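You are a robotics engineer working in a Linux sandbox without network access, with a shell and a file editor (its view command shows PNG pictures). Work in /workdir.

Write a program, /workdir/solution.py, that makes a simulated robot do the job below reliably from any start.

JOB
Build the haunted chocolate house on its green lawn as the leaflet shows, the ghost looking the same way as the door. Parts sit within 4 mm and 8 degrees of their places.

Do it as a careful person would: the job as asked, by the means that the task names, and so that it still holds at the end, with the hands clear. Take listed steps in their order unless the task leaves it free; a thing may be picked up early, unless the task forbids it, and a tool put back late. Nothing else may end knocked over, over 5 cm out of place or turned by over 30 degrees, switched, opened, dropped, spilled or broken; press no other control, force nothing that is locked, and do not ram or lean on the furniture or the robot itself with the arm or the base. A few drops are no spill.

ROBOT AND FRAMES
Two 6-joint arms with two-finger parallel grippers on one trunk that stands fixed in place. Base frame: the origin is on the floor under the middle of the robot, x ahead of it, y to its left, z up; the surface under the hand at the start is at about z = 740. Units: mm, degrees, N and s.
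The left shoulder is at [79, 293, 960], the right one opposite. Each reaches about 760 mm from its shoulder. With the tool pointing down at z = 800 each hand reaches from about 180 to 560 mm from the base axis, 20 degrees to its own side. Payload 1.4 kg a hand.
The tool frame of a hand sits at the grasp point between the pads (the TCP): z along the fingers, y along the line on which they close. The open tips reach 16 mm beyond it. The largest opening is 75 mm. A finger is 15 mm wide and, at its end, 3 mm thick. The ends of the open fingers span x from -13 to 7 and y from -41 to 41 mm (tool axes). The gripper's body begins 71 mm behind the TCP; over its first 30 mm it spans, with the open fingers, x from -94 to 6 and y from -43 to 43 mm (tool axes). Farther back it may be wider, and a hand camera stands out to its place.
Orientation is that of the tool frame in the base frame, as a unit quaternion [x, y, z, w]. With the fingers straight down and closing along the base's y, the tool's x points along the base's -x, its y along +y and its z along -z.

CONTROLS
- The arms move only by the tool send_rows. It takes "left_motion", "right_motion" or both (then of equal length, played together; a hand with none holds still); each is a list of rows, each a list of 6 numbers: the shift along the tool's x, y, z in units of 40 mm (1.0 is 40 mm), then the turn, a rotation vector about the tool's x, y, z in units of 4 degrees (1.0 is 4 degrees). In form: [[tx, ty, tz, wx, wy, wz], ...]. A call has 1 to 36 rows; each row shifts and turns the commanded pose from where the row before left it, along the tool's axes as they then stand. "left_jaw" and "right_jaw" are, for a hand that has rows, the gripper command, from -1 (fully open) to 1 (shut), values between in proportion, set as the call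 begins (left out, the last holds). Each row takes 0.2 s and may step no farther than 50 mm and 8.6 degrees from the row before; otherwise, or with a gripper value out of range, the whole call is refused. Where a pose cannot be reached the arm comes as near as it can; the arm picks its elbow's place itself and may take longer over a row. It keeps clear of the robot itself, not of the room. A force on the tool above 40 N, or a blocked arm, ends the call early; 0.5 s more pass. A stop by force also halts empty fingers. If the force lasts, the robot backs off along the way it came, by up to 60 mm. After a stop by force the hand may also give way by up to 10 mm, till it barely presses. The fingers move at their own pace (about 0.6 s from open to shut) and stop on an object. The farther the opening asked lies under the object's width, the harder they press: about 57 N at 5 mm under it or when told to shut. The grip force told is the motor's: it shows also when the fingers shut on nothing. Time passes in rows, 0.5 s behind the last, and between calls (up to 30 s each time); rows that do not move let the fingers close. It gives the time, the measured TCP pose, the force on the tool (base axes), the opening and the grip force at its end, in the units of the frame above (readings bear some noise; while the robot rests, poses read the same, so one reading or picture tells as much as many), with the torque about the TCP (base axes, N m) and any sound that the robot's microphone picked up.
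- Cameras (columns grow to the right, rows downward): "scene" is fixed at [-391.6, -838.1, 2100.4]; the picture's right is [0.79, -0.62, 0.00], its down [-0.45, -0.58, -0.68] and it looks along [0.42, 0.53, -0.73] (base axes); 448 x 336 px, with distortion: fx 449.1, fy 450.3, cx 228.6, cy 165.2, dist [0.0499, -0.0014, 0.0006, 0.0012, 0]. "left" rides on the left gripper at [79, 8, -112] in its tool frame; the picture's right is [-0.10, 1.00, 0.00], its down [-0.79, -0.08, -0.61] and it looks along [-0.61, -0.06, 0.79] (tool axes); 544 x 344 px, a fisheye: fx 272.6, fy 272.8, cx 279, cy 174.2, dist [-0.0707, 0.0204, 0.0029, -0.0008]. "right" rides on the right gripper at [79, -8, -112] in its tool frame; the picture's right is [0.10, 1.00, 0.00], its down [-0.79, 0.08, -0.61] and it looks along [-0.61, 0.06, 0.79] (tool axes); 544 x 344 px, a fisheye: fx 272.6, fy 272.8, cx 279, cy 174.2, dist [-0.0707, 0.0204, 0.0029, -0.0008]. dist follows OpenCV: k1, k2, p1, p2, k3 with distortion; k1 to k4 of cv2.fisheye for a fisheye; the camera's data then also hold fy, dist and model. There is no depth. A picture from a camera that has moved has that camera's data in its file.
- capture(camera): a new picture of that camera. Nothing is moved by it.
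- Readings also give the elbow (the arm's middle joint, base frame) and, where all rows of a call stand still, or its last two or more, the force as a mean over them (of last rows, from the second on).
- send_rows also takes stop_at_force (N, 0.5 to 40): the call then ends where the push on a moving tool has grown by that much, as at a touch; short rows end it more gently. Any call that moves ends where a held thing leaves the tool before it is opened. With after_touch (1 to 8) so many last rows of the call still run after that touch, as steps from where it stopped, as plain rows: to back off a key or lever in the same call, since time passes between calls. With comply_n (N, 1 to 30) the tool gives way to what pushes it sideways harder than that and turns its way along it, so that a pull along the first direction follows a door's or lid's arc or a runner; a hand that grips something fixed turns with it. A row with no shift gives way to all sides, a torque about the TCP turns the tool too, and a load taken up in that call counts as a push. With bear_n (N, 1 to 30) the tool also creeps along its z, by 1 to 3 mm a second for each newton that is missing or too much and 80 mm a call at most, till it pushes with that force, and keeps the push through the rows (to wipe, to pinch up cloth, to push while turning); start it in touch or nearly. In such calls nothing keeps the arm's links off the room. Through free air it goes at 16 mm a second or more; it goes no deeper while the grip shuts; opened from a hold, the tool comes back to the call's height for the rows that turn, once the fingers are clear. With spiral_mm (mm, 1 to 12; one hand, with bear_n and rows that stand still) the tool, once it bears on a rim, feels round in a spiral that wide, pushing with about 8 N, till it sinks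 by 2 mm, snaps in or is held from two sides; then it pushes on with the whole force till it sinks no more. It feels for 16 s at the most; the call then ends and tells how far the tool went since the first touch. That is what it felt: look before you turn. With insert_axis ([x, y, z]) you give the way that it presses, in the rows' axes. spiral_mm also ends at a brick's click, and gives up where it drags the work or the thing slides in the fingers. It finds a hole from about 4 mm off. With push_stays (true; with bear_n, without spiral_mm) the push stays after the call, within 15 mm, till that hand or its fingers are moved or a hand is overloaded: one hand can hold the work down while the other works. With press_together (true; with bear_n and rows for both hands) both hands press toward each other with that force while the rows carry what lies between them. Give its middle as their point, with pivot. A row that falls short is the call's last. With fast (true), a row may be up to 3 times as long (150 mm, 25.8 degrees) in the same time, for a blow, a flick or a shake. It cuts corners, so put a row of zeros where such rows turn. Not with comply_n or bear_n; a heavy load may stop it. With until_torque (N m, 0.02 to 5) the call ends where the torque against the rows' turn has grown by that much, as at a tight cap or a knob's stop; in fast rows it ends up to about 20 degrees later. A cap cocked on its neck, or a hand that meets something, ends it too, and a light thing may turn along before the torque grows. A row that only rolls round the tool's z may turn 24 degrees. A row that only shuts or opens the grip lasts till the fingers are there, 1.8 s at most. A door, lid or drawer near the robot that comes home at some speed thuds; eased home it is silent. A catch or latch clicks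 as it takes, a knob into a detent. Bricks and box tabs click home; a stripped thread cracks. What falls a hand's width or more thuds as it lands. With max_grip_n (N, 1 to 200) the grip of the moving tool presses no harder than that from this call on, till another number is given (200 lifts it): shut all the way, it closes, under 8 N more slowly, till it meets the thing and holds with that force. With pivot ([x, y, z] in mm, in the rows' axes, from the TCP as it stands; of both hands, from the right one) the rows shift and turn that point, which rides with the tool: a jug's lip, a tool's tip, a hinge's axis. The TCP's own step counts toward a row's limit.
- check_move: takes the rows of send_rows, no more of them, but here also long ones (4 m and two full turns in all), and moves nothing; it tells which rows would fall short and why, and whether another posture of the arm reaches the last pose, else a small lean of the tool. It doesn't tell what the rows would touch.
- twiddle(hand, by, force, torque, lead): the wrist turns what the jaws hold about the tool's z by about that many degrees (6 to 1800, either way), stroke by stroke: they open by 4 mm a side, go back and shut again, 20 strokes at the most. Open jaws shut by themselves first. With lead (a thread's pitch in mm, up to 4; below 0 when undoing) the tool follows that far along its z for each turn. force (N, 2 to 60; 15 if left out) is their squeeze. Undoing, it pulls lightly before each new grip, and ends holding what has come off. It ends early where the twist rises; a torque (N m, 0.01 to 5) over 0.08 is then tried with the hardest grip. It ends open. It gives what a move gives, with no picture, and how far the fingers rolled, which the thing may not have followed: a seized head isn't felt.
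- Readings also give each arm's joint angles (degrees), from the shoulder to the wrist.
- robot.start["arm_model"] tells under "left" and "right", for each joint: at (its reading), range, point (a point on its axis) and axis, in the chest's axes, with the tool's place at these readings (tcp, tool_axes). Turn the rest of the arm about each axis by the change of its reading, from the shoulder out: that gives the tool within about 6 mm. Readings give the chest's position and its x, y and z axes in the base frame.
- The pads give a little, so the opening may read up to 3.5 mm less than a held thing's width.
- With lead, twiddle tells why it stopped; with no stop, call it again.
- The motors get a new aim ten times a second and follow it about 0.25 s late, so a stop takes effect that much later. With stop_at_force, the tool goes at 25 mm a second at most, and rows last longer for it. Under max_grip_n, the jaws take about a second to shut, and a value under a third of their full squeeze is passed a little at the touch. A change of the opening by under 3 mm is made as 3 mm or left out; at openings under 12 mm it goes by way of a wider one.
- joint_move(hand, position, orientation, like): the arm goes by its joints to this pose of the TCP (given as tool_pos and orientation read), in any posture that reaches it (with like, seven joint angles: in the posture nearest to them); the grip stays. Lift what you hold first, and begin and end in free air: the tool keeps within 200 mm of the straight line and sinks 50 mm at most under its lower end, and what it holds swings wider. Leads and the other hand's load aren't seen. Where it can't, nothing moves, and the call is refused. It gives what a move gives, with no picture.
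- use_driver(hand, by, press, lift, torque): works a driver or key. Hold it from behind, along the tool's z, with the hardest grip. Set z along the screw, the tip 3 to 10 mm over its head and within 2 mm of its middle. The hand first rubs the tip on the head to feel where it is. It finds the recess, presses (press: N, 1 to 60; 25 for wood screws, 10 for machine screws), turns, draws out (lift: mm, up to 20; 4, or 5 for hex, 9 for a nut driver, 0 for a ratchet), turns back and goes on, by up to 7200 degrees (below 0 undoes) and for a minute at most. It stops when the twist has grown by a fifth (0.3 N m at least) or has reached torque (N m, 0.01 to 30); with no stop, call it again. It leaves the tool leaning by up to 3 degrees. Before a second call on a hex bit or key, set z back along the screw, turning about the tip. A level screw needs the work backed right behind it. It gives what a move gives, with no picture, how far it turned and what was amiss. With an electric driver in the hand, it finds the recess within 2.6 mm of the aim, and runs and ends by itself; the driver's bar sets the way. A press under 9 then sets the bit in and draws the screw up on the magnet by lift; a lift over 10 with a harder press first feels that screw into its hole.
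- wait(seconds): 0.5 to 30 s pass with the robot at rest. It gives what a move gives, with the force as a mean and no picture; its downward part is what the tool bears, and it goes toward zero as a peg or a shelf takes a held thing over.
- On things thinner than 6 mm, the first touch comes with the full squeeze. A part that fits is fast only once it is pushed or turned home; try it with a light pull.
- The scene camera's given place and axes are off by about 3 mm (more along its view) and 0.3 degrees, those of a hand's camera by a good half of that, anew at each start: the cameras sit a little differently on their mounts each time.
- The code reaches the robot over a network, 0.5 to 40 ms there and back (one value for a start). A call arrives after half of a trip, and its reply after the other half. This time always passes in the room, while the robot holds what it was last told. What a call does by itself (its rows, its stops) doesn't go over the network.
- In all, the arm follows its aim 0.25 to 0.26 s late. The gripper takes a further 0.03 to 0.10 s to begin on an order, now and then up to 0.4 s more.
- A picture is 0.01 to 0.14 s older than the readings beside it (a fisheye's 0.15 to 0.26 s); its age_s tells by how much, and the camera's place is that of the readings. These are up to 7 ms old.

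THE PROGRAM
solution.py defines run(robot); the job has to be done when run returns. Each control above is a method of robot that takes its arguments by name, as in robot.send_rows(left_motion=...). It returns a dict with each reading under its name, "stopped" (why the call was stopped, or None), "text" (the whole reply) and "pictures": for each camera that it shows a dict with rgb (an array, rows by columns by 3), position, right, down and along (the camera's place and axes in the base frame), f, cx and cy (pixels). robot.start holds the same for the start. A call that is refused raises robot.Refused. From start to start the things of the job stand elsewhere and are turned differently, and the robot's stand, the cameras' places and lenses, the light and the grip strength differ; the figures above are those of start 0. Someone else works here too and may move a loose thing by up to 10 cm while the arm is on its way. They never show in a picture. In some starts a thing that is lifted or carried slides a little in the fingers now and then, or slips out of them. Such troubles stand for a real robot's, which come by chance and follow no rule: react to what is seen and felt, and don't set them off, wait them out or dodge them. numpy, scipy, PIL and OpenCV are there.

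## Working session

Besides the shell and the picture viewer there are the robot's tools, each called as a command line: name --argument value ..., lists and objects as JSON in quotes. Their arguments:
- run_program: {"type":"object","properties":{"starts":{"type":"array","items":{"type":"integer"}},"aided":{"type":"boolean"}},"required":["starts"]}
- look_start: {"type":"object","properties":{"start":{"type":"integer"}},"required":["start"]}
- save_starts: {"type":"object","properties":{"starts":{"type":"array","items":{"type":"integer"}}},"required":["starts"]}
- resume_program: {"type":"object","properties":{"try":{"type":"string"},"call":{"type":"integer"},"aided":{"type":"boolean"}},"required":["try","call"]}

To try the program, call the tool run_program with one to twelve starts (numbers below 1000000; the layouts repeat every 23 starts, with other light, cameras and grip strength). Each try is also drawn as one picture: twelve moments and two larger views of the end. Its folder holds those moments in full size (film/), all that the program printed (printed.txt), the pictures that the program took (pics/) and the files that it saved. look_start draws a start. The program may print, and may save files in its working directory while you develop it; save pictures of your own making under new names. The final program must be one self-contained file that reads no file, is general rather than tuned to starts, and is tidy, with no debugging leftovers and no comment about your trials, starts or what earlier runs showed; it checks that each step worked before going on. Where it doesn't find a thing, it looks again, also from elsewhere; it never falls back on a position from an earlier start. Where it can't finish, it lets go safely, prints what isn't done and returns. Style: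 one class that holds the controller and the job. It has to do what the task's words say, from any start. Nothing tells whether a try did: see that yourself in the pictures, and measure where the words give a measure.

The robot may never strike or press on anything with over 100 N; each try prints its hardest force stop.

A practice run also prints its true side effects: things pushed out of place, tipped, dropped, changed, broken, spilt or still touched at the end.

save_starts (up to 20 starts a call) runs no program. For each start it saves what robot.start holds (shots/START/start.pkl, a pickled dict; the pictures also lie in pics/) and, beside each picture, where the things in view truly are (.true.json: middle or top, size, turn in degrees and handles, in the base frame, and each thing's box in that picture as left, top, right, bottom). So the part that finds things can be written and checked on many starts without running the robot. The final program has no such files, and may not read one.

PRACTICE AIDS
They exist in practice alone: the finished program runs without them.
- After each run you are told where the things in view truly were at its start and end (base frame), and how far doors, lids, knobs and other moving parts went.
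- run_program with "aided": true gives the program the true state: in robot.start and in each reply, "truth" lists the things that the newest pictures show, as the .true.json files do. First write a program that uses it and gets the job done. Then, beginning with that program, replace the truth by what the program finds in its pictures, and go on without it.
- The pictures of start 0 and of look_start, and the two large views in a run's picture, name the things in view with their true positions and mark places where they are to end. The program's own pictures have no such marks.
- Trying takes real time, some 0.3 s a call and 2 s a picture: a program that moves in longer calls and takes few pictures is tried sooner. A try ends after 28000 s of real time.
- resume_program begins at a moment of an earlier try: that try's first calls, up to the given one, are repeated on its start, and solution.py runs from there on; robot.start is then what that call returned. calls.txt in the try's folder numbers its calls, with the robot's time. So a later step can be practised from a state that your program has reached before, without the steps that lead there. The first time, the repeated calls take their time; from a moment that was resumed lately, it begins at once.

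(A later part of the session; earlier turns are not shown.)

```bash
cd /workdir && head -c 20000 src/p3.py
```

```text
    def look(self, arm, trusting=False):
        """Takes a picture at rest and follows every thing that it should show.

        A trusting look refines what another has just made sure of.
        """
        if not self.resting:
            self.take_readings(self.robot.wait(seconds=0.5))
            self.resting = True
        view = self.make_view(arm, self.robot.capture(camera=arm.hand)['pictures'][arm.hand])
        for thing in self.things:
            if thing is not self.leaflet and self.known(thing) and (thing.parent is None or self.in_hand(thing)):
                self.try_fit(view, thing, 0.45) if trusting else self.track(view, thing)
        return view

    def holder(self):
        return next((arm for arm in self.arms.values() if arm.held), None)

    def upright(self, thing):
        return self.place(thing)[2, 2] > 0.98

    def in_hand(self, thing):
        return any(thing is arm.held for arm in self.arms.values())

    def track(self, view, thing):
        """Fits a thing where it was, by colours or by edges alone, or where it has slid if that is clearly better."""
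        before, family, support, enough = self.remember(), self.family(thing), None, 0.0
        for by_colour, slid in ((True, False), (False, False), (True, True)):
            self.restore(before)
            if slid:
                enough = max(0.6, support + 0.12)
                self.loosen(thing, self.slack(thing))
                self.loosen(view.arm.tool, spread(*JOLT) * (thing is self.lawn and bool(self.holder())))
            share = self.fit(view, family, by_colour)
            if share >= enough:
                support, enough, best = share, share + 0.05, self.remember()
                seen = [(member.support, member.shown) for member in family]
            if support >= 0.85 or not any(shown for _, shown in seen):
                break
        self.restore(best if support >= 0.45 else before)
        for member, values in zip(family, seen):
            member.support, member.shown = values
        if thing is self.lawn and thing.shown > 60:
            thing.missed = thing.support < 0.45
        elif support >= 0.45 or thing is not self.lawn and sum(member.shown for member in family) > 25:
            thing.missed = support < 0.45
        for member in family:
            if member.kind == 'ghost' and member.support >= 0.45 and support >= 0.45:
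                self.read_face(view, member)

    def slack(self, thing):
        """How a thing may have slid or leaned: on the table, between the fingers or in its place."""
        if thing.parent is None:
            axes = np.kron(np.eye(2), thing.pose[:3, :3].T)
            sizes = (0, 0, 0, 4 * (thing.kind not in ROUND)) if self.upright(thing) else (1.5, 3, 3, 4)
            return axes @ spread(6, 6, *sizes) @ axes.T
        if self.in_hand(thing):
            axes, pinched = adjoint(np.linalg.inv(thing.pose)), self.holder().grasp.pinch
            return axes @ spread(1.5, 0.3, 1.5, 0.3 + 2 * pinched, 4, 0.3 + 2 * pinched) @ axes.T + spread(0, 0, 4, 0, 0, 0)
        return spread(2, 5, 2, 2, 3, 2) if thing.kind == 'roof' else spread(1, 1, 3, 3, 3, 0.3)

    # ------------------------------------------------------------ planning

    def joints_for(self, arm, tools):
        """The joint readings at which the tool truly has these poses."""
        nominal = np.linalg.inv(arm.base.pose) @ tools @ np.linalg.inv(arm.flange.pose @ arm.tool.pose)
        return arm_joints(arm.hand, nominal) - arm.offsets

    def tool_at(self, arm, joints):
        return arm.base.pose @ arm_frames(arm.hand, joints + arm.offsets)[-1] @ arm.flange.pose @ arm.tool.pose

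    def obstacles(self, *without):
        """All that stands about, as models with their poses."""
        left_out = {member.number for thing in (*without, *(arm.held for arm in self.arms.values())) if thing
                    for member in self.family(thing)}
        found = [(LEAFLET_SPACE if thing is self.leaflet else thing.shape, self.place(thing))
                 for thing in self.things if self.known(thing) and thing.number not in left_out]
        if self.leaflet.pose is None:
            found.append((UNSEEN_LEAFLET, np.eye(4)))
        if self.lawn.pose is None or self.block.pose is None:
            found.append((UNSEEN_SPACE, shift(z=50 * (self.lawn.pose is None and len(self.family(self.lawn)) > 3))))
        return found + [(ROBOT_TRUNK, np.eye(4)), (BACK_CORNERS, shift(self.edge))]

    def table_room(self, thing, poses, shares=(1,)):
        """The room about a thing's foot at these poses on the table, to what else stands there and to its edge."""
        (near, far), (right, left) = WORK_AREA
        grid = np.stack(np.meshgrid(np.arange(near, far, 4.0), np.arange(right, left, 4.0), TABLE + np.array([3, 16])), -1)
        room = distances(self.obstacles(thing) + [(DROP, shift(self.edge - 9))], grid).min(-1)
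        points = apply(poses, np.vstack([rim(thing.shape) * share for share in shares]))
        return sample(np.pad(room, 1, constant_values=-FAR), (points[..., :2] - (near, right)) / 4 + 1).min(-1)

    def bulk(self, thing, pose):
        """A thing at a pose as obstacles to the fingers; they may reach into a tray's holes."""
        return [(member.shape, pose @ between(self.place(thing), self.place(member)))
                for member in self.family(thing) if member.kind not in TRAYS]

    @staticmethod
    def load(arm):
        """Points on what a hand holds, in the tool frame."""
        return apply(arm.held.pose, SKINS[arm.held.kind]) if arm.held else NO_LOAD

    def clearance(self, arm, joints, gap, obstacles, load=NO_LOAD):
        """The room left about the arm and its load in each of these postures."""
        frames = arm.base.pose @ np.array(arm_frames(arm.hand, joints + arm.offsets))
        elbow, bend, wrist = frames[2:5, :, :3, 3]
        links = np.stack([(elbow + bend) / 2, (elbow + 3 * bend) / 4, bend, wrist, wrist + 40 * frames[4, :, :3, 0]], 1)
        room = np.minimum(distances(obstacles, links), links[..., 2] - TABLE).min(1) - 42
        return np.minimum(room, hand_room(self.tool_at(arm, joints), gap, obstacles, load))

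    def way_out(self, arm, tool, gap, obstacles, load=NO_LOAD, upright=False):
        """The best straight way from a pose into free air, as its cost and its shift; None if there is none."""
        up, back = np.array([0, 0, 1.0]), -tool[:3, 2]
        aside = np.vstack([0.2 * AROUND[::3], 0.6 * AROUND])
        headings = unit(np.vstack([up, back, up + back, up + aside] if not upright else [up]))
        poses = np.tile(tool, (len(headings), len(WAY_STEPS), 1, 1))
        poses[..., :3, 3] += headings[:, None] * WAY_STEPS[:, None]
        joints = self.joints_for(arm, poses)
        reached = np.minimum.accumulate(joint_room(joints), axis=1) > 1
        if not reached.any():
            return None
        clear = np.full(reached.shape, -FAR)
        clear[reached] = self.clearance(arm, joints[reached], gap, obstacles, load)
        ways = []
        for heading, room, postures in zip(headings, clear, joints):
            safe = np.minimum.accumulate(room) > min(room[0], 3) - 0.4
            for k in np.flatnonzero(safe & (room >= FREE_AIR) & (WAY_STEPS >= 35)):
                cost = (6 / (room[1:k + 1].clip(0, 12) + 1)).sum() / 5 + 1 - heading[2] + abs(WAY_STEPS[k] - 65) / 150
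                ways.append((cost, heading * WAY_STEPS[k], postures[k]))
        for cost, way, posture in sorted(ways, key=lambda way: way[0])[:25]:
            if self.in_free_air(arm, posture, gap, obstacles, load):
                return cost, way
        return None

    def in_free_air(self, arm, posture, gap, obstacles, load):
        """Whether the shoulder can lift the hand clear of everything from here."""
        lifted = posture - np.outer([0, 2, 4, 7, 10, 14, 19], [0, 1, 0, 0, 0, 0])
        return self.clearance(arm, lifted, gap, obstacles, load).min() >= FREE_AIR - 2

    def opening(self, arm, thing, pose, grasp):
        """The opening that leaves the fingers most room about a thing at this pose, and that room."""
        joints, others = self.joints_for(arm, pose @ grasp.pose)[None], self.obstacles(thing)
        own = self.bulk(thing, pose)
        gaps = np.unique(np.minimum(grasp.width + np.minimum([24, 16, 10, 6], grasp.spare), OPEN))
        rooms = [min(self.clearance(arm, joints, gap, others)[0] - 1.5, self.clearance(arm, joints, gap, own)[0] + 0.5,
                     (gap - grasp.width) / 2) + gap / 100 for gap in gaps]
        if self.clearance(arm, joints, grasp.width, others)[0] < 2.5:
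            return gaps[-1], 0.0
        return gaps[np.argmax(rooms)], max(rooms)

    def dip_room(self, arm, thing, pose, grasp):
        """For either end of a part's foot, the room left to the hand and its joints while that end dips into the hole."""
        ends, lean = foot_ends(thing.kind, grasp.pose)
        dips = np.array([shift(z=z) @ pose @ ends @ shift(x) @ turn(Y, lean) for x, z in ((-2, 13), (2, 6))])
        tools = (dips @ np.linalg.inv(ends) @ grasp.pose).reshape(4, 4, 4)
        joints, others = self.joints_for(arm, tools), self.obstacles(thing)
        room = np.minimum(hand_room(tools, grasp.width, [entry for entry in others if entry[0] is not self.lawn.shape]),
                          self.clearance(arm, np.nan_to_num(joints), grasp.width, others) + 5)
        return np.minimum(room, 2 * joint_room(joints) + 3).reshape(2, 2).min(0)

    def berth(self, arm, thing, pose, grasp, placing):
        """How a hand comes to a thing at this pose and leaves, empty and loaded; None if it can't."""
        tool = pose @ grasp.pose
        joint_margin = joint_room(self.joints_for(arm, tool))
        if not joint_margin > 2:
            return None
        gap, room = self.opening(arm, thing, pose, grasp)
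        if room < 1.5:
            return None
        inserting = placing and thing.kind in FOOT and pose[2, 3] > TABLE + 3
        dipping = self.dip_room(arm, thing, pose, grasp).max() if inserting else FAR
        if dipping < 2.5:
            return None
        others, dragged = self.obstacles(thing), thing.kind in TRAYS
        empty = self.way_out(arm, tool, gap, others + self.bulk(thing, pose), upright=dragged)
        loaded = empty if dragged else empty and self.way_out(arm, shift(z=RISE) @ tool, grasp.width, others,
                                                              apply(np.linalg.inv(grasp.pose), SKINS[thing.kind]))
        if not loaded:
            return None
        sight = np.linspace((tool @ arm.mount)[:3, 3], tool[:3, 3] - [0, 0, 0 if dragged else 15], 40)[:-4]
        hidden = distances(others, sight).min() < 0
        eaves = hand_room(tool, gap, [entry for entry in others if entry[0] is MODELS['roof']], floor=False)
        crowding = 20 / np.clip(min(eaves, dipping), 2, 14)
        return Record(gap=gap, empty=empty[1], loaded=loaded[1],
                      cost=3 / room + 8 / joint_margin + empty[0] + loaded[0] + 2 * hidden + crowding)

    def plan(self, thing, path, goals, margin=3.0):
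        """The best hand and grasp to take a thing along a path and on to one of the goals; None if there is none."""
        grasps, poses, options = thing.grasps, self.grasp_poses(thing), []
        for arm in self.arms.values():
            tools = np.array([*path, *goals])[:, None] @ poses
            rooms = np.minimum(*(joint_room(self.joints_for(arm, shift(z=z) @ tools)) for z in (0, 2 * RISE)))
            first, last = rooms[:len(path)].min(0), rooms[len(path):]
            for goal, k in zip(*np.nonzero(np.minimum(first, last) > margin)):
                cost = grasps[k].cost + grasps[k].failures + 0.3 * arm.parked
                options.append((cost + 8 / first[k] + 8 / last[goal, k], cost, arm.hand, k, goal))
        berths, plans, tried = {}, [], set()
        for _, cost, hand, k, goal in sorted(options):
            arm, ends = self.arms[hand], []
            if len(plans) >= 14 or len(berths) > 400 or plans and len(berths) > 160:
                break
            if (hand, k) in tried:
                continue
            for end, placing in ((goals[goal], True), (path[0], False)):
                key = hand, placing, np.round(end @ poses[k], 1).tobytes()
                if key not in berths:
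                    berths[key] = self.berth(arm, thing, end, grasps[k], placing)
                if not berths[key]:
                    break
                ends.append(berths[key])
            else:
                tried.add((hand, k))
                postures = self.joints_for(arm, path @ poses[k])
                if self.clearance(arm, postures, grasps[k].width, self.obstacles(thing))[1:].min(initial=FAR) > 6:
                    cost += ends[0].cost + ends[1].cost
                    plans.append(Record(arm=arm, thing=thing, grasp=grasps[k], gap=ends[1].gap, way=ends[1].empty, cost=cost))
        return min(plans, key=lambda plan: plan.cost, default=None)

    def pinches(self, thing):
        """The pinches that suit a part as it lies, each drawn back till the fingertips clear what is under it."""
        pose, pinches = self.place(thing), []
        trays = [(tray.shape, tray.pose) for tray in (self.lawn, self.block) if tray.pose is not None]
        level = np.degrees(np.arctan2(-pose[2, 0], pose[2, 1]))
        rolls = turn(Z, level + np.arange(0, 180, 30) if thing.kind in ROUND else [0])
        for (point, line, width), roll in itertools.product(PINCHES[thing.kind], rolls):
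            frame = roll @ shift(*point)
            frame[:3, :3] = frame[:3, :3] @ Rotation.align_vectors([line], [(0, 1, 0)])[0].as_matrix()
            tools = pose @ frame @ (turn(Y, np.arange(0, 360, 10))[:, None] @ turn(Z, [0, 180])).reshape(-1, 4, 4)
            tools, edges = tools[tools[:, 2, 2] < -0.5], width > 10 and thing.kind not in ROUND
            backs = (3.3 - hand_room(tools, width + 6, trays)).clip(0) / -tools[:, 2, 2] if len(tools) else ()
            for tool, back in zip(tools, backs):
                tool = tool @ shift(z=-back)
                if back < (21 if edges else 10) and hand_room(tool, width + 3, self.bulk(thing, pose), floor=False) > 0:
                    cost = (8 if edges else 4) * (1 + tool[2, 2]) + length((point - thing.shape.middle)) / 40
                    pinches.append(Record(point=point, pose=between(pose, tool), width=width, spare=24, cost=cost,
                                          failures=0, pinch=True, sink=4.0 * (back > 11)))
        return pinches

    def meeting(self, giver, thing, hold):
        """The best plan for the other hand to take over a part that is held so; None if there is none."""
        taker, aloft, obstacles = self.arms[OTHER[giver.hand]], shift(z=2 * TABLE), self.obstacles(thing)

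        def hand(grasp):
            parts = grown([(LINKS[6], aloft @ grasp.pose), (GRIPPER_BODY, aloft @ grasp.pose)], ARMS_APART - 3)
            return parts + [(gripper(round(grasp.width)), aloft @ grasp.pose)]

        givings = self.joints_for(giver, MEETINGS[:, None] @ WITHDRAWAL[[0, -1]])
        giver_rooms = joint_room(givings).min(1)
        tools, givings, giver_rooms = (values[giver_rooms > 6] for values in (MEETINGS, givings, giver_rooms))
        beneath = distances(obstacles, tools[:, :3, 3] * [1, 1, 0] + [0, 0, TABLE + 10]).clip(0)
        efforts = (tools[:, 2, 3] - TABLE) / 100 - beneath / 40 + length(givings[:, 0] - READY) / 200
        costs = np.array([grasp.cost + grasp.failures for grasp in thing.grasps])
        if thing.kind not in ROUND:
            costs += np.min([(self.grasp_costs(thing, goal) + 10 / (rooms - 4).clip(0.1)).clip(max=12)
                             for goal in self.place(thing.base) @ self.seats(thing)
                             for rooms in [joint_room(self.joints_for(taker, goal @ self.grasp_poses(thing)))]], 0)
        load, plans = apply(np.linalg.inv(hold.pose), SKINS[thing.kind]), []
        for index in np.argsort(costs)[:250]:
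            grasp = thing.grasps[index]
            gap, ways = min(grasp.width + min(16, grasp.spare), OPEN), aloft @ grasp.pose @ WITHDRAWAL
            apart = hand_room(ways, gap, hand(hold)).min()
            if apart < 3 or hand_room(ways, gap, self.bulk(thing, aloft)).min() < 1:
                continue
            apart = min(apart, 12, hand_room(aloft @ hold.pose @ WITHDRAWAL, hold.width + 12, hand(grasp)).min())
            takings = self.joints_for(taker, tools[:, None] @ between(hold.pose, grasp.pose) @ WITHDRAWAL[[0, -1]])
            rooms = np.minimum(giver_rooms, joint_room(takings).min(1))
            totals = costs[index] + 12 / max(apart, 1) + efforts + 30 / rooms.clip(0.1)
            for k in np.argsort(totals)[:8] if apart >= 3 else ():
                links = [grown(self.body(arm, joints[k, 0])[:3], ARMS_APART) for arm, joints in ((giver, givings), (taker, takings))]
                if rooms[k] > 6 and min(self.clearance(giver, givings[k], OPEN, obstacles + links[1], load).min(),
                                        self.clearance(taker, takings[k], OPEN, obstacles + links[0]).min()) > 22:
                    plans.append(Record(arm=taker, thing=thing, grasp=grasp, gap=gap, posture=givings[k, 0], cost=totals[k]))
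                    break
            if len(plans) >= 10:
                break
        return min(plans, key=lambda plan: plan.cost, default=None)

    def rescue(self, thing):
        """The best plan to pinch a fallen part: for the other hand to take over, or else to set it down more upright."""
        pose, options, plans = self.place(thing), [], []
        chance = np.random.default_rng(thing.attempts)
        for arm, pinch in itertools.product(self.arms.values(), self.pinches(thing)):
            room = joint_room(self.joints_for(arm, np.array([shift(z=z) for z in (0, 2 * RISE)]) @ pose @ pinch.pose)).min()
            if room > 3:
                options.append((pinch.cost + 8 / room + 0.5 * chance.random(), arm, pinch))
        for cost, arm, pinch in sorted(options, key=lambda option: option[0])[:120]:
            start = sum(plan.arm is arm and plan.met for plan in plans) < 3 and self.berth(arm, thing, pose, pinch, False)
            if start:
                meeting = len(plans) < 40 and self.meeting(arm, thing, pinch)
                cost += start.cost + (meeting.cost if meeting else 25 + 10 * pinch.pose[2, 2])
                plans.append(Record(arm=arm, thing=thing, grasp=pinch, gap=start.gap, way=start.empty, cost=cost, met=bool(meeting)))
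        return min(plans, key=lambda plan: plan.cost, default=None)

    def pusher(self, part, push, height):
        """The best plan to give a part this push with the shut fingertips at this height; None if there is none."""
        pose, others = self.place(part), self.obstacles(part)
        own, tools = self.bulk(part, pose), np.tile(PUSHERS, (20, 1, 1, 1))
        tools[..., :3, 3] += apply(pose, part.shape.middle) * [1, 1, 0] - unit(push) * np.arange(12, 92, 4)[:, None, None]
        tools[..., 2, 3] += height - apply(tools[0], HAND[:, :3])[..., 2].min(-1)
        starts = tools[(hand_room(tools, 0, own, floor=False) > 3).argmax(0), np.arange(len(PUSHERS))]
        paths = np.array([shift(*share * push) for share in np.linspace(0, 1, 6)])[:, None] @ starts
        rooms, options = hand_room(paths, 0, others).min(0), []
        for arm in self.arms.values():
            margins = joint_room(self.joints_for(arm, paths)).min(0)
            options += [(8 / margins[k] + 3 / rooms[k] + 2 * starts[k, 2, 2], arm.hand, k)
                        for k in np.flatnonzero((margins > 2) & (rooms > 2))]
        for _, hand, k in sorted(options)[:10]:
            arm = self.arms[hand]
            way = self.way_out(arm, paths[0, k], 0, others + own)
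            if way and self.clearance(arm, self.joints_for(arm, paths[:, k]), 0, others).min() > 2:
                if self.way_out(arm, paths[-1, k], 0, others + self.bulk(part, shift(
```

```bash
cd /workdir && tail -c +20001 src/p3.py
```

```text
*push) @ pose)):
                    return Record(arm=arm, thing=part, start=starts[k], push=push, way=way[1])
        return None

    def freeing(self, part):
        """The best plan to push a fallen part to where it lies more freely and within reach; None if there is none."""
        points = apply(self.place(part), SKINS[part.kind])
        rooms = distances(self.obstacles(part) + [(DROP, shift(self.edge))], points + PUSHES[:, :, None]).min(-1)
        gains = rooms.clip(max=30) - length((points.mean(0) + PUSHES - (400, 0, 0)) * (1, 0.5, 0)).clip(150) / 5
        gains += np.random.default_rng(part.attempts).uniform(0, 4, (len(PUSHES), 1)) - length(PUSHES) / 30
        passable = np.minimum.accumulate(rooms, 1) > min(rooms[0, 0], 2) - 2.5
        gains[~passable | (length(PUSHES) < 20)] = -np.inf
        heights = [TABLE + z for z in (3, 9, 19, 21) if points[:, 2].min() + 2 < TABLE + z < points[:, 2].max() - 3]
        plans = (self.pusher(part, PUSHES[k, gains[k].argmax()], height)
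                 for k in np.argsort(-gains.max(1)) if gains[k].max() > -np.inf for height in heights)
        return next(filter(None, plans), None)

    @staticmethod
    def grasp_poses(thing):
        return np.array([grasp.pose for grasp in thing.grasps])

    def strain(self, thing, poses, costs=0.0, obstacles=()):
        """A rough cost of holding a thing at these poses, by pose, arm and grasp; grasps that come to the same are one."""
        grasps = self.grasp_poses(thing)
        useful = np.isfinite(costs + np.zeros(len(grasps)))
        strain = np.full((len(poses), 2, len(grasps)), HOPELESS)
        tools = np.array(poses)[:, None] @ grasps[useful]
        free = (distances(obstacles, apply(tools, HAND_BACK[:, :3])) - HAND_BACK[:, 3]).min(-1) > 12 if obstacles else 1
        for k, arm in enumerate(self.arms.values()):
            strain[:, k, useful] = 10 / (free * joint_room(self.joints_for(arm, tools)) - 4).clip(10 / HOPELESS)
        headings = 1 if thing.kind in ('door gable', 'ghost') else len(GRASPS[thing.kind][0][1])
        return (strain + costs).reshape(len(poses), -1, headings, len(LEANS)).min(2).reshape(len(poses), -1)

    def grasp_costs(self, thing, pose):
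        """What each grasp costs, with the room that it leaves to the hand among the parts on the lawn."""
        built = self.bulk(self.lawn, self.lawn.pose) + [(self.lawn.shape, self.lawn.pose)]
        rooms = [hand_room(pose @ grasp.pose, grasp.width + 8, built) if grasp.cost < 5 else 0 for grasp in thing.grasps]
        return np.array([grasp.cost + 8 / (min(room, 12) - 2) if room > 3 else np.inf
                         for grasp, room in zip(thing.grasps, rooms)])

    def effort(self, lawns, blocks):
        """How hard the steps left would be for each pose of the lawn, and each of the block while the gables are taken."""
        memory, total = self.remember(), np.zeros((len(lawns), len(blocks)))
        for thing in self.parts_left():
            seat = self.seats(thing)[0]
            goal, racked = self.place(thing.base) @ seat, thing.parent is self.block
            placing = self.strain(thing, lawns @ between(self.lawn.pose, goal), self.grasp_costs(thing, goal),
                                  self.obstacles(thing, self.lawn) if thing.kind == 'tombstone' else ())
            if self.known(thing):
                taking = self.strain(thing, blocks @ thing.pose if racked and 'gable' in thing.kind else [self.place(thing)])
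                placing = placing[:, None] + taking.clip(max=HOPELESS if racked else HANDING_ON)
                total += placing.min(-1).clip(max=HOPELESS)
            thing.parent, thing.pose = thing.base, seat
        self.restore(memory)
        return total

    def drag_path(self, tray, cost_at):
        """The poses along which to drag a tray to where the given cost and the way cost least; one pose if it stays."""
        poses = turn(Z, MOVES[..., 2]) @ shift(*-tray.pose[:3, 3]) @ tray.pose
        poses[..., :3, 3] = tray.pose[:3, 3] + MOVES * [1, 1, 0]
        here = tuple(np.argwhere(~MOVES.any(-1))[0])
        room = self.table_room(tray, poses.reshape(-1, 4, 4)).reshape(poses.shape[:3])
        free = room > min(9, room[here] - 1)
        free[free] = self.strain(tray, poses[free], [np.inf if grasp.cost > 1.2 else 0 for grasp in tray.grasps]).min(1) < 8
        free[here] = True
        regions, _ = ndimage.label(free, np.ones((3, 3, 3)))
        ends = (regions == regions[here]) & ~(MOVES % (40, 40, 20) if tray is self.lawn else 0 * MOVES).any(-1)
        costs, crowding = np.full(room.shape, np.inf), 1 / room.clip(3, 30) - 1 / 30
        costs[ends] = cost_at(poses[ends]) + 20 * crowding[ends]
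        costs[here] -= DRAG_COST
        ahead = costs
        for _ in range(40):
            onward = ndimage.grey_erosion(ahead, structure=-MOVE_COST, mode='constant', cval=np.inf) + 3 * crowding
            ahead = np.where(free, np.minimum(costs, onward), np.inf)
        path, ahead = [here], np.pad(ahead, 1, constant_values=np.inf)
        while costs[path[-1]] > ahead[tuple(np.add(path[-1], 1))]:
            onward = ahead[tuple(slice(k, k + 3) for k in path[-1])] + np.where(MOVE_COST > 0, MOVE_COST, np.inf)
            path.append(tuple(np.add(path[-1], np.unravel_index(onward.argmin(), onward.shape)) - 1))
        return poses[tuple(np.transpose(path))]

    def other_arm(self, arm):
        """The other arm, with what it holds, as obstacles."""
        other = self.arms[OTHER[arm.hand]]
        held = [(other.held.shape, self.place(other.held))] if other.held else []
        return grown(self.body(other, other.joints) + held, ARMS_APART)

    def route(self, arm, start, goal, more=()):
        """Postures from one in free air to another, over an arch as high as the things between them need.

        Returns the room that it has to spare with them.
        """
        obstacles, load = [*self.obstacles(), *self.other_arm(arm), *more], self.load(arm)
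        best, lift = (-np.inf, None), np.eye(6)[1]
        for first, second, steepness in ARCHES:
            corners = [start, *[start - first * lift] * steepness, *[goal - second * lift] * steepness, goal]
            path = BPoly(np.array(corners)[:, None], [0, 1])(np.linspace(0, 1, 41))
            if joint_room(path[1:-1]).min() >= min(0, *joint_room(path[[0, -1]])):
                room = self.clearance(arm, path, arm.gap, obstacles, load)
                spots = self.tool_at(arm, path)[:, :3, 3]
                needed = np.minimum(*(min(room[end], FREE_AIR) - 3 + 0.12 * length(spots - spots[end]) for end in (0, -1)))
                best = max(best, ((room - needed.clip(max=25)).min(), path), key=lambda entry: entry[0])
                if best[0] >= 0:
                    break
        return best

    # ------------------------------------------------------------ moving

    def play(self, arm, postures, gap=None, pressing=False, **options):
        """Sends one row for each posture, and takes the readings. Returns how far the tool trails, in its own axes."""
        poses = [arm.command, *arm_frames(arm.hand, np.array(postures))[-1]]
        rows = [(as_step(between(*pair)) / ROW).tolist() for pair in zip(poses, poses[1:])]
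        if not np.isfinite(rows).all():
            raise RuntimeError('a pose is out of reach')
        self.resting = arm.parked = False
        if gap is not None:
            options[arm.hand + '_jaw'] = float(np.clip(1 - 2 * gap / OPEN, -1, 1))
        for first in range(0, len(rows), 36):
            self.take_readings(self.robot.send_rows(**{arm.hand + '_motion': rows[first:first + 36]}, **options))
            arm.command, tool = poses[min(first + 36, len(rows))], self.read_tool(arm.hand)
            stopped = self.reply['stopped'] or 'out of reach' in self.reply['text']
            if stopped:
                arm.command = tool
            self.check_hold(arm)
            if stopped:
                raise RuntimeError('the arm was stopped')
            lag = as_step(between(arm.command, tool))
            if length(lag[:3]) > (50 if pressing else 16):
                raise RuntimeError('the arm is held back')
        if not pressing:
            arm.command = arm.command @ as_pose(0.3 * lag.clip(-JOLT, JOLT))
        return lag

    def posture(self, arm):
        return arm_joints(arm.hand, arm.command)

    @staticmethod
    def paced(arm, path, speed=1.0):
        """Postures a row apart along a path, gentle at both ends. At speed 1 a row is 40 mm or 8 degrees."""
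        if not np.isfinite(path).all():
            raise RuntimeError('a pose is out of reach')
        poses = arm_frames(arm.hand, path)[-1]
        steps = np.array([as_step(between(*pair)) for pair in zip(poses, poses[1:])])
        sizes = length(steps[:, :3]) / 40, length(steps[:, 3:]) / 8, np.abs(np.diff(path, axis=0)).max(1) / 9
        run = np.r_[0, np.cumsum(np.max(sizes, 0) + 1e-6)]
        for count in itertools.count(1):
            pace = np.minimum(np.minimum(np.arange(count), np.arange(count)[::-1]) + 1, 3) / 3
            if pace.sum() * speed >= run[-1]:
                return list(np.transpose([np.interp(np.cumsum(pace) / pace.sum() * run[-1], run, column)
                                          for column in path.T]))

    def straight(self, arm, start, end, speed):
        """Postures a row apart on the straight line between two poses of the tool."""
        step = as_step(between(start, end))
        poses = np.array([start @ as_pose(share * step) for share in np.linspace(0, 1, 12)])
        return self.paced(arm, self.joints_for(arm, poses), speed)

    def slide(self, arm, tool, speed=0.5, **options):
        postures = self.straight(arm, self.tool_at(arm, self.posture(arm)), tool, speed)
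        return self.play(arm, postures + postures[-1:], **options)

    def lead(self, arm, aim, tolerance, spot=np.eye(4)):
        """Leads a spot on the held thing, or else the tool, by sight to where aim() wants it."""
        frame = arm.held or arm.tool
        for _ in range(5):
            goal = aim()
            miss = between(goal, self.place(frame) @ spot)[:3, 3]
            if (np.abs(miss) < tolerance).all():
                return
            if length(miss) < 6:
                arm.command = self.read_tool(arm.hand)
            self.slide(arm, goal @ between(self.place(frame) @ spot, self.place(arm.tool)), 0.4)
            self.look_holding(arm) if arm.held else self.look(arm)

    def relax(self, arm):
        """Takes the command back to where the tool is, so that it presses on nothing."""
        lag = self.play(arm, self.paced(arm, np.array([self.posture(arm), arm.joints]), 0.4), pressing=True)
        if length(lag[:3]) > 10:
            arm.command = self.read_tool(arm.hand)

    def leave(self, arm):
        """Takes the hand, with what it holds, into free air."""
        load, start = self.load(arm), self.posture(arm)
        obstacles, tool = self.obstacles(), self.tool_at(arm, start)
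        if self.in_free_air(arm, start, arm.gap, obstacles, load):
            return
        raised = shift(z=RISE * (self.clearance(arm, start[None], arm.gap, obstacles, load)[0] < 1)) @ tool
        way = self.way_out(arm, raised, arm.gap, obstacles, load)
        end = shift(*(way[1] if way else unit([0, 0, 1] - tool[:3, 2]) * 30)) @ raised
        if way or joint_room(self.joints_for(arm, np.array([raised, end]))).min() > 0:
            postures = self.straight(arm, tool, raised, 0.25) + self.straight(arm, raised, end, 0.5)
        else:
            postures = self.paced(arm, np.array([start, start - [0, 6, 0, 0, 0, 0]]), 0.4)
        if self.watcher and self.clearance(arm, np.array(postures), arm.gap, self.other_arm(arm), load).min() < 8:
            self.park(self.watcher)
        self.play(arm, postures)

    def travel(self, arm, joints, gap=None, alone=True):
        """Brings an arm to a posture in free air, as a rule with the other arm out of its way."""
        self.watcher = None
        if alone:
            self.park(self.arms[OTHER[arm.hand]])
        self.leave(arm)
        best = -9, None
        for stops in ((), (READY,), (PARKED,)):
            postures = [self.posture(arm), *stops, joints]
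            spares, paths = zip(*(self.route(arm, *ends) for ends in zip(postures, postures[1:])))
            best = max(best, (min(spares) - 3 * len(stops), paths), key=lambda entry: entry[0])
            if best[0] >= -3:
                break
        if best[1] is None:
            raise RuntimeError('there is no clear way')
        postures = [posture for path in best[1] for posture in self.paced(arm, path)]
        self.play(arm, postures + postures[-1:], gap)

    def park(self, arm):
        if not arm.parked:
            self.travel(arm, PARKED, alone=False)
            arm.parked = True
```

```bash
cd /workdir && head -c 16000 src/p4.py
```

```text
    # ------------------------------------------------------------ looking about

    def viewpoints(self, arm, spot, distance):
        """Postures that show a spot in the open part of an arm's picture, each with its cost, heading and lean."""
        headings, leans = (grid.ravel() for grid in np.meshgrid(np.arange(0, 360, 15.0), np.arange(-30, 46, 7.5)))
        sight = apply(arm.mount, distance * unit(np.array([0, -0.27, 1])))[0]
        joints = self.joints_for(arm, shift(*spot) @ turn(Z, headings) @ turn(Y, -leans) @ DOWN @ shift(*-sight))
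        room = joint_room(joints)
        costs = 10 / room.clip(1) + length(joints - arm.joints) / 200
        return tuple(values[room > 4] for values in (joints, costs, headings, leans))

    def look_at(self, spot, distance, heading=None, lean=0.0):
        """Takes a picture of a spot, if possible looking towards this heading. Returns None if no hand gets there."""
        options = []
        for arm in self.arms.values():
            joints, costs, headings, leans = self.viewpoints(arm, spot, distance)
            costs += np.abs(leans - lean) / 20 + 0.6 * arm.parked + 9 * bool(arm.held)
            if heading is not None:
                costs += np.abs((headings - heading + 180) % 360 - 180) / 30
            options += zip(costs, itertools.repeat(arm), joints)
        obstacles = self.obstacles()
        clear = ((arm, joints) for _, arm, joints in sorted(options, key=lambda option: option[0])
                 if self.clearance(arm, joints[None], OPEN, obstacles, self.load(arm))[0] > 26)
        for arm, joints in itertools.islice(clear, 0, 15, 7):
            if self.attempt(self.travel, arm, joints, None if arm.held else OPEN):
                return self.look(arm)
        return None

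    def watch(self, arm, goal, ways):
        """Has the free arm watch from the side while this one brings its thing to a goal and leaves by these ways."""
        watcher, thing = self.arms[OTHER[arm.hand]], arm.held
        tool, spot = goal @ np.linalg.inv(thing.pose), apply(goal, thing.shape.middle)[0]
        there, *leaving = (self.body(arm, self.joints_for(arm, shift(*way) @ tool)) for way in (np.zeros(3), *ways))
        joints, costs, _, leans = map(np.concatenate, zip(*(self.viewpoints(watcher, spot, distance)
                                                            for distance in (220, 280, 350, 440))))
        eyes = (self.tool_at(watcher, joints) @ watcher.mount)[:, :3, 3]
        marks = apply(goal, thing.shape.corners[(thing.shape.corners @ BEARINGS.T).argmax(0)])
        sights = marks + (eyes[:, None] - marks) * np.linspace(0.03, 0.75, 25)[:, None, None, None]
        worth = (distances(self.obstacles() + there, sights) > 0).all(0).mean(1)
        worth *= 0.25 + np.abs(unit(eyes - spot) @ tool[:3, 1])
        costs += np.abs(leans - 25) / 40 - 4 * np.log(worth / length(eyes - spot) + 1e-6)
        working = grown(sum(leaving, there), ARMS_APART)
        obstacles = self.obstacles() + working + self.other_arm(watcher)
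        clear = (posture for posture in joints[np.argsort(costs)]
                 if self.clearance(watcher, posture[None], OPEN, obstacles)[0] > 20)
        for posture in itertools.islice(clear, 5):
            if self.route(watcher, self.posture(watcher), posture, working)[0] >= 0:
                if self.attempt(self.travel, watcher, posture, OPEN, False):
                    self.watcher = watcher
                    return self.loosen(thing, self.slack(thing))
        self.park(watcher)

    def survey(self):
        """Looks over the whole table, from other sides too while a thing is missing."""
        views = [self.make_view(arm, self.robot.start['pictures'][arm.hand]) for arm in self.arms.values()]
        for view in views:
            self.calibrate(view)
        wanted = [self.lawn, self.block, *(thing for thing in self.things if thing.kind in LOOSE)]
        for swing in (0, 50, -50):
            for x, y, heading in SURVEY:
                views.append(self.look_at((x, y, TABLE), 350, heading + swing, 15 * (x > 500)))
            views = [view for view in views if view]
            for thing in wanted:
                if thing.pose is None:
                    self.seek(thing, views)
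            if all(thing.pose is not None for thing in wanted):
                break
        memory = self.remember()
        self.seek(self.leaflet, views)
        pose = self.leaflet.pose
        self.restore(memory)
        self.leaflet.pose = pose
        self.find_edge(views)

    @staticmethod
    def astray(thing):
        """Whether a thing has fallen, or the fingers keep missing it."""
        return thing.dropped is not None or thing.misses >= 2

    def find(self, thing):
        """Looks for a thing that is not where it was: first near its last place, then all over the table."""
        last = thing.dropped if thing.dropped is not None else self.place(thing)[:2, 3] if self.known(thing) else None
        spots = [] if last is None else [(*last, heading) for heading in (0, 80, -80)]
        standing = thing.kind in TRAYS or thing.kind in LOOSE and not self.astray(thing)
        views, studied, former = [], [], (thing.parent, thing.pose)
        for x, y, heading in spots + [(x, y, heading + swing) for swing in (25, -25) for x, y, heading in SURVEY]:
            view = self.look_at((x, y, TABLE), 400 if thing is self.lawn else 330, heading)
            views = views[-2:] + [view] if view else views
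            if view and (self.stays(view, thing) or standing and self.seek(thing, views)
                         or len(views) == 3 and thing.kind not in TRAYS and self.study(thing, views, studied)):
                thing.dropped, thing.missed, thing.misses = None, False, 0
                return True
        self.reset(thing, *former, spread(1, 1, 0.5, 0.5, 0.5, 1))
        thing.missed, thing.misses = False, 0
        return False

    def stays(self, view, thing):
        """Whether a view shows a part in the slot or hole where it was last known to be."""
        if thing.parent is None or thing.misses >= 2:
            return False
        self.track(view, thing)
        return thing.support >= 0.65 and thing.shown >= 12

    def study(self, part, views, studied):
        """Looks closely at a spot where these views show a part's colours, unless it has been studied already.

        Returns whether the part was found there.
        """
        part.parent = part.pose = None
        score, pose = self.lies_shown(part, [self.clues(view) for view in views])[0]
        self.take_readings(self.reply)
        spot = apply(pose, part.shape.middle)[0]
        if score < 0.12 or any(length(spot - other) < 30 for other in studied):
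            return False
        studied.append(spot)
        close = [self.look_at(spot, 170 + 1.2 * part.shape.radius, heading, 8) for heading in (-110, 0, 110)]
        close = [view for view in close if view]
        if not self.seek_fallen(part, (views + close)[-3:]):
            return False
        if self.upright(part) and part.pose[2, 3] < TABLE + 3:
            self.suppose(part, on_table(part.pose), 1.5)
        return True

    def inspect(self, parts, view=None):
        """Measures how parts stand on the lawn, from other sides too till each has shown well and in its place.

        A part that no picture shows where it should is looked for on the table.
        """
        absences = {part.number: 0 for part in parts}
        for heading in (None, 55, -55, 0):
            if not view:
                spot = np.mean([apply(self.place(part), part.shape.middle)[0] for part in parts], 0)
                view = self.look_at(spot, 300, heading, 20)
            for part in parts if view and not self.lawn.missed else ():
                self.track(view, part)
                if part.shown >= 20:
                    absences[part.number] += 1 if part.support < 0.4 else -9
                    parts = [other for other in parts if other is not part or part.support < 0.55 or not self.seated(part)]
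            if not parts:
                return
            view = None
        for part in parts:
            if absences[part.number] >= 2:
                self.find(part)

    def find_face(self, ghost):
        """Looks at the ghost from several sides till its face has shown well."""
        for swing in (0, 0, 120, -120, 60, -60, 180):
            if ghost.face.max() > 1.5:
                return
            pose = self.place(ghost)
            front = pose @ turn(Z, FACINGS[ghost.face.argmax()] if ghost.face.max() > 0.2 else swing)
            self.look_at(pose[:3, 3] + [0, 0, 35], 190, np.degrees(np.arctan2(front[1, 1], front[0, 1])), 22)
            if ghost.missed:
                raise RuntimeError('the ghost is not where it was')

    # ------------------------------------------------------------ handling

    def root(self, thing):
        return thing if thing.parent is None or self.in_hand(thing) else self.root(thing.parent)

    def nudged(self, thing):
        """Allows for a small shift of whatever a thing stands in."""
        if thing is not None:
            self.loosen(self.root(thing), spread(1, 1, 0, 0, 0, 0.5))

    def take(self, plan):
        """Goes to a thing step by step, making sure that it is still there, and grips it."""
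        arm, thing, grasp, way, giver = plan.arm, plan.thing, plan.grasp, plan.way, self.holder()
        root, planned = self.root(thing), self.place(thing) @ grasp.pose

        def aim(share):
            tool = self.place(thing) @ grasp.pose
            change = as_step(between(planned, tool))
            if root.missed or length(change[:3]) > 16 or length(change[3:]) > 8:
                raise RuntimeError(f'the {root.kind} is not where it was')
            return shift(*(share * way)) @ tool @ shift(z=grasp.sink * (share == 0))

        def failure(words):
            self.loosen(root, self.slack(root))
            for other in thing.grasps:
                other.failures += 0.7 * (other.point == grasp.point) + 0.3 * (other is grasp)
            return RuntimeError(f'the fingers {words} the {thing.kind}')

        thing.misses += 1
        self.travel(arm, self.joints_for(arm, aim(1)), plan.gap, alone=not giver)
        self.look(arm)
        above = ((apply(self.place(thing), thing.shape.corners) - planned[:3, 3]) @ unit(way)).max() + 23
        tolerance = 1.2 if grasp.sink else 4, (plan.gap - grasp.width) / 8, 4
        self.lead(arm, lambda: aim(np.clip(above / length(way), 0.1, 0.8)), tolerance)
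        lag = self.slide(arm, aim(0), 0.3, pressing=True)
        if length(lag[:3]) > 5 + grasp.sink:
            raise failure('met')
        self.look(arm)
        if length(between(aim(0), self.place(arm.tool))[:3, 3]) > 6 + grasp.sink / 2:
            raise failure('are not at')
        self.play(arm, [self.posture(arm)], 0.0, pressing=True, max_grip_n=DRAG_GRIP if thing.kind in TRAYS else GRIP)
        self.nudged(None if giver else thing.parent)
        if not -4.5 < arm.gap - grasp.width < 4:
            self.play(arm, [self.posture(arm)], plan.gap, pressing=True)
            raise failure('missed')
        thing.origin, thing.misses = None if giver else (thing.parent, thing.pose), 0
        self.hand_over(thing, arm.tool)
        arm.held, arm.grasp = thing, grasp
        if giver:
            giver.held = None
        loose = np.array([1, 0, 1, grasp.pinch, 1, thing.kind in ROUND or grasp.pinch])
        thing.pose = as_pose(as_step(thing.pose @ grasp.pose) * loose) @ np.linalg.inv(grasp.pose)
        axes = adjoint(np.linalg.inv(thing.pose))
        self.renew(thing, axes * loose @ np.linalg.inv(axes), axes @ spread(0.6, 0.4, 0.6, 0.6, 0.7, 0.6) @ axes.T)

    def shove(self, plan):
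        """Pushes a fallen part along with the shut fingertips."""
        arm, part = plan.arm, plan.thing
        pushed = shift(*plan.push) @ self.place(part)
        self.mind_block()
        self.travel(arm, self.joints_for(arm, shift(*plan.way) @ plan.start), 0.0)
        self.look(arm)
        self.lead(arm, lambda: shift(*0.3 * plan.way) @ plan.start, (2, 2, 1.2))
        part.dropped = apply(pushed, part.shape.middle)[0, :2]
        if length(self.slide(arm, plan.start, 0.3, pressing=True)[:3]) > 6:
            raise RuntimeError(f'the fingers met the {part.kind}')
        self.reset(part, None, pushed, spread(6, 6, 6, 6, 6, 6))
        self.slide(arm, shift(*plan.push) @ plan.start, 0.2, pressing=True)
        self.slide(arm, shift(*-6 * unit(plan.push)) @ self.place(arm.tool), 0.3, pressing=True)
        self.leave(arm)

    def pass_over(self, giver):
        """Offers the held part to the other hand, which takes it by a proper grasp. Returns False if they can't meet."""
        thing = giver.held
        self.leave(giver)
        self.loosen(thing, self.slack(thing))
        self.look(giver)
        plan = self.meeting(giver, thing, self.present_grasp(giver))
        if not plan:
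            return False
        self.travel(giver, plan.posture)
        self.loosen(thing, self.slack(thing))
        self.look(giver)
        plan.way = (self.place(thing) @ plan.grasp.pose)[:3, :3] @ WITHDRAWAL[-1, :3, 3]
        try:
            self.take(plan)
        except RuntimeError:
            plan.grasp.failures += 1
            self.withdraw(plan.arm)
            raise
        self.play(giver, [self.posture(giver)], min(giver.grasp.width + 12, OPEN), pressing=True)
        self.withdraw(giver)
        self.loosen(thing, self.slack(thing) / 4)
        self.look(giver)
        self.park(giver)
        return True

    def withdraw(self, arm):
        """Draws an empty hand straight back if it is near the other one."""
        near = length(self.place(arm.tool)[:3, 3] - self.place(self.arms[OTHER[arm.hand]].tool)[:3, 3])
        if near < 90:
            self.relax(arm)
            self.slide(arm, self.place(arm.tool) @ shift(z=min(near / 2 - 85, -45)), 0.4)

    @staticmethod
    def present_grasp(arm):
        return Record(pose=np.linalg.inv(arm.held.pose), width=arm.grasp.width, spare=arm.grasp.spare)

    def check_hold(self, arm):
        """Makes sure that what a hand holds is still between its fingers. A plate may fall back into its slot."""
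        thing = arm.held
        if thing and arm.gap < arm.grasp.width - min(5.5, 0.7 * arm.grasp.width):
            self.hand_over(thing, None)
            arm.held, thing.missed = None, True
            if thing.kind not in TRAYS:
                thing.dropped = apply(thing.pose, thing.shape.middle)[0, :2]
                racked = thing.origin and thing.origin[0] is self.block
                self.reset(thing, *(thing.origin if racked else (None, None)), spread(0.5, 0.5, 0.5, 2, 1, 0.5))
            raise RuntimeError(f'the {thing.kind} slipped out')

    def look_holding(self, arm):
        """Looks at the held thing and its surroundings, first from the side if the other arm watches."""
        thing = arm.held
        self.loosen(thing, self.slack(thing) / (30 if self.watcher else 400))
        watched = bool(self.watcher and self.look(self.watcher)) and thing.shown >= 20 and thing.support > 0.5
        self.look(arm, trusting=watched and not self.lawn.missed)
        self.check_hold(arm)

    def carry(self, arm, base, seats):
        """Brings the held thing over the best of its seats on a base (None: the table). Returns that seat."""
        thing = arm.held
        self.leave(arm)
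        grasp = self.present_grasp(arm)
        berths = [(self.berth(arm, thing, self.place(base) @ seat, grasp, True), seat) for seat in seats]
        berth, seat = min((pair for pair in berths if pair[0]), key=lambda pair: pair[0].cost, default=(None, None))
        if not berth:
            return None
        self.travel(arm, self.joints_for(arm, shift(*berth.loaded) @ shift(z=RISE) @ self.place(base) @ seat @ grasp.pose))
        if base:
            self.watch(arm, self.place(base) @ seat, [berth.empty])
        self.look_hol
```

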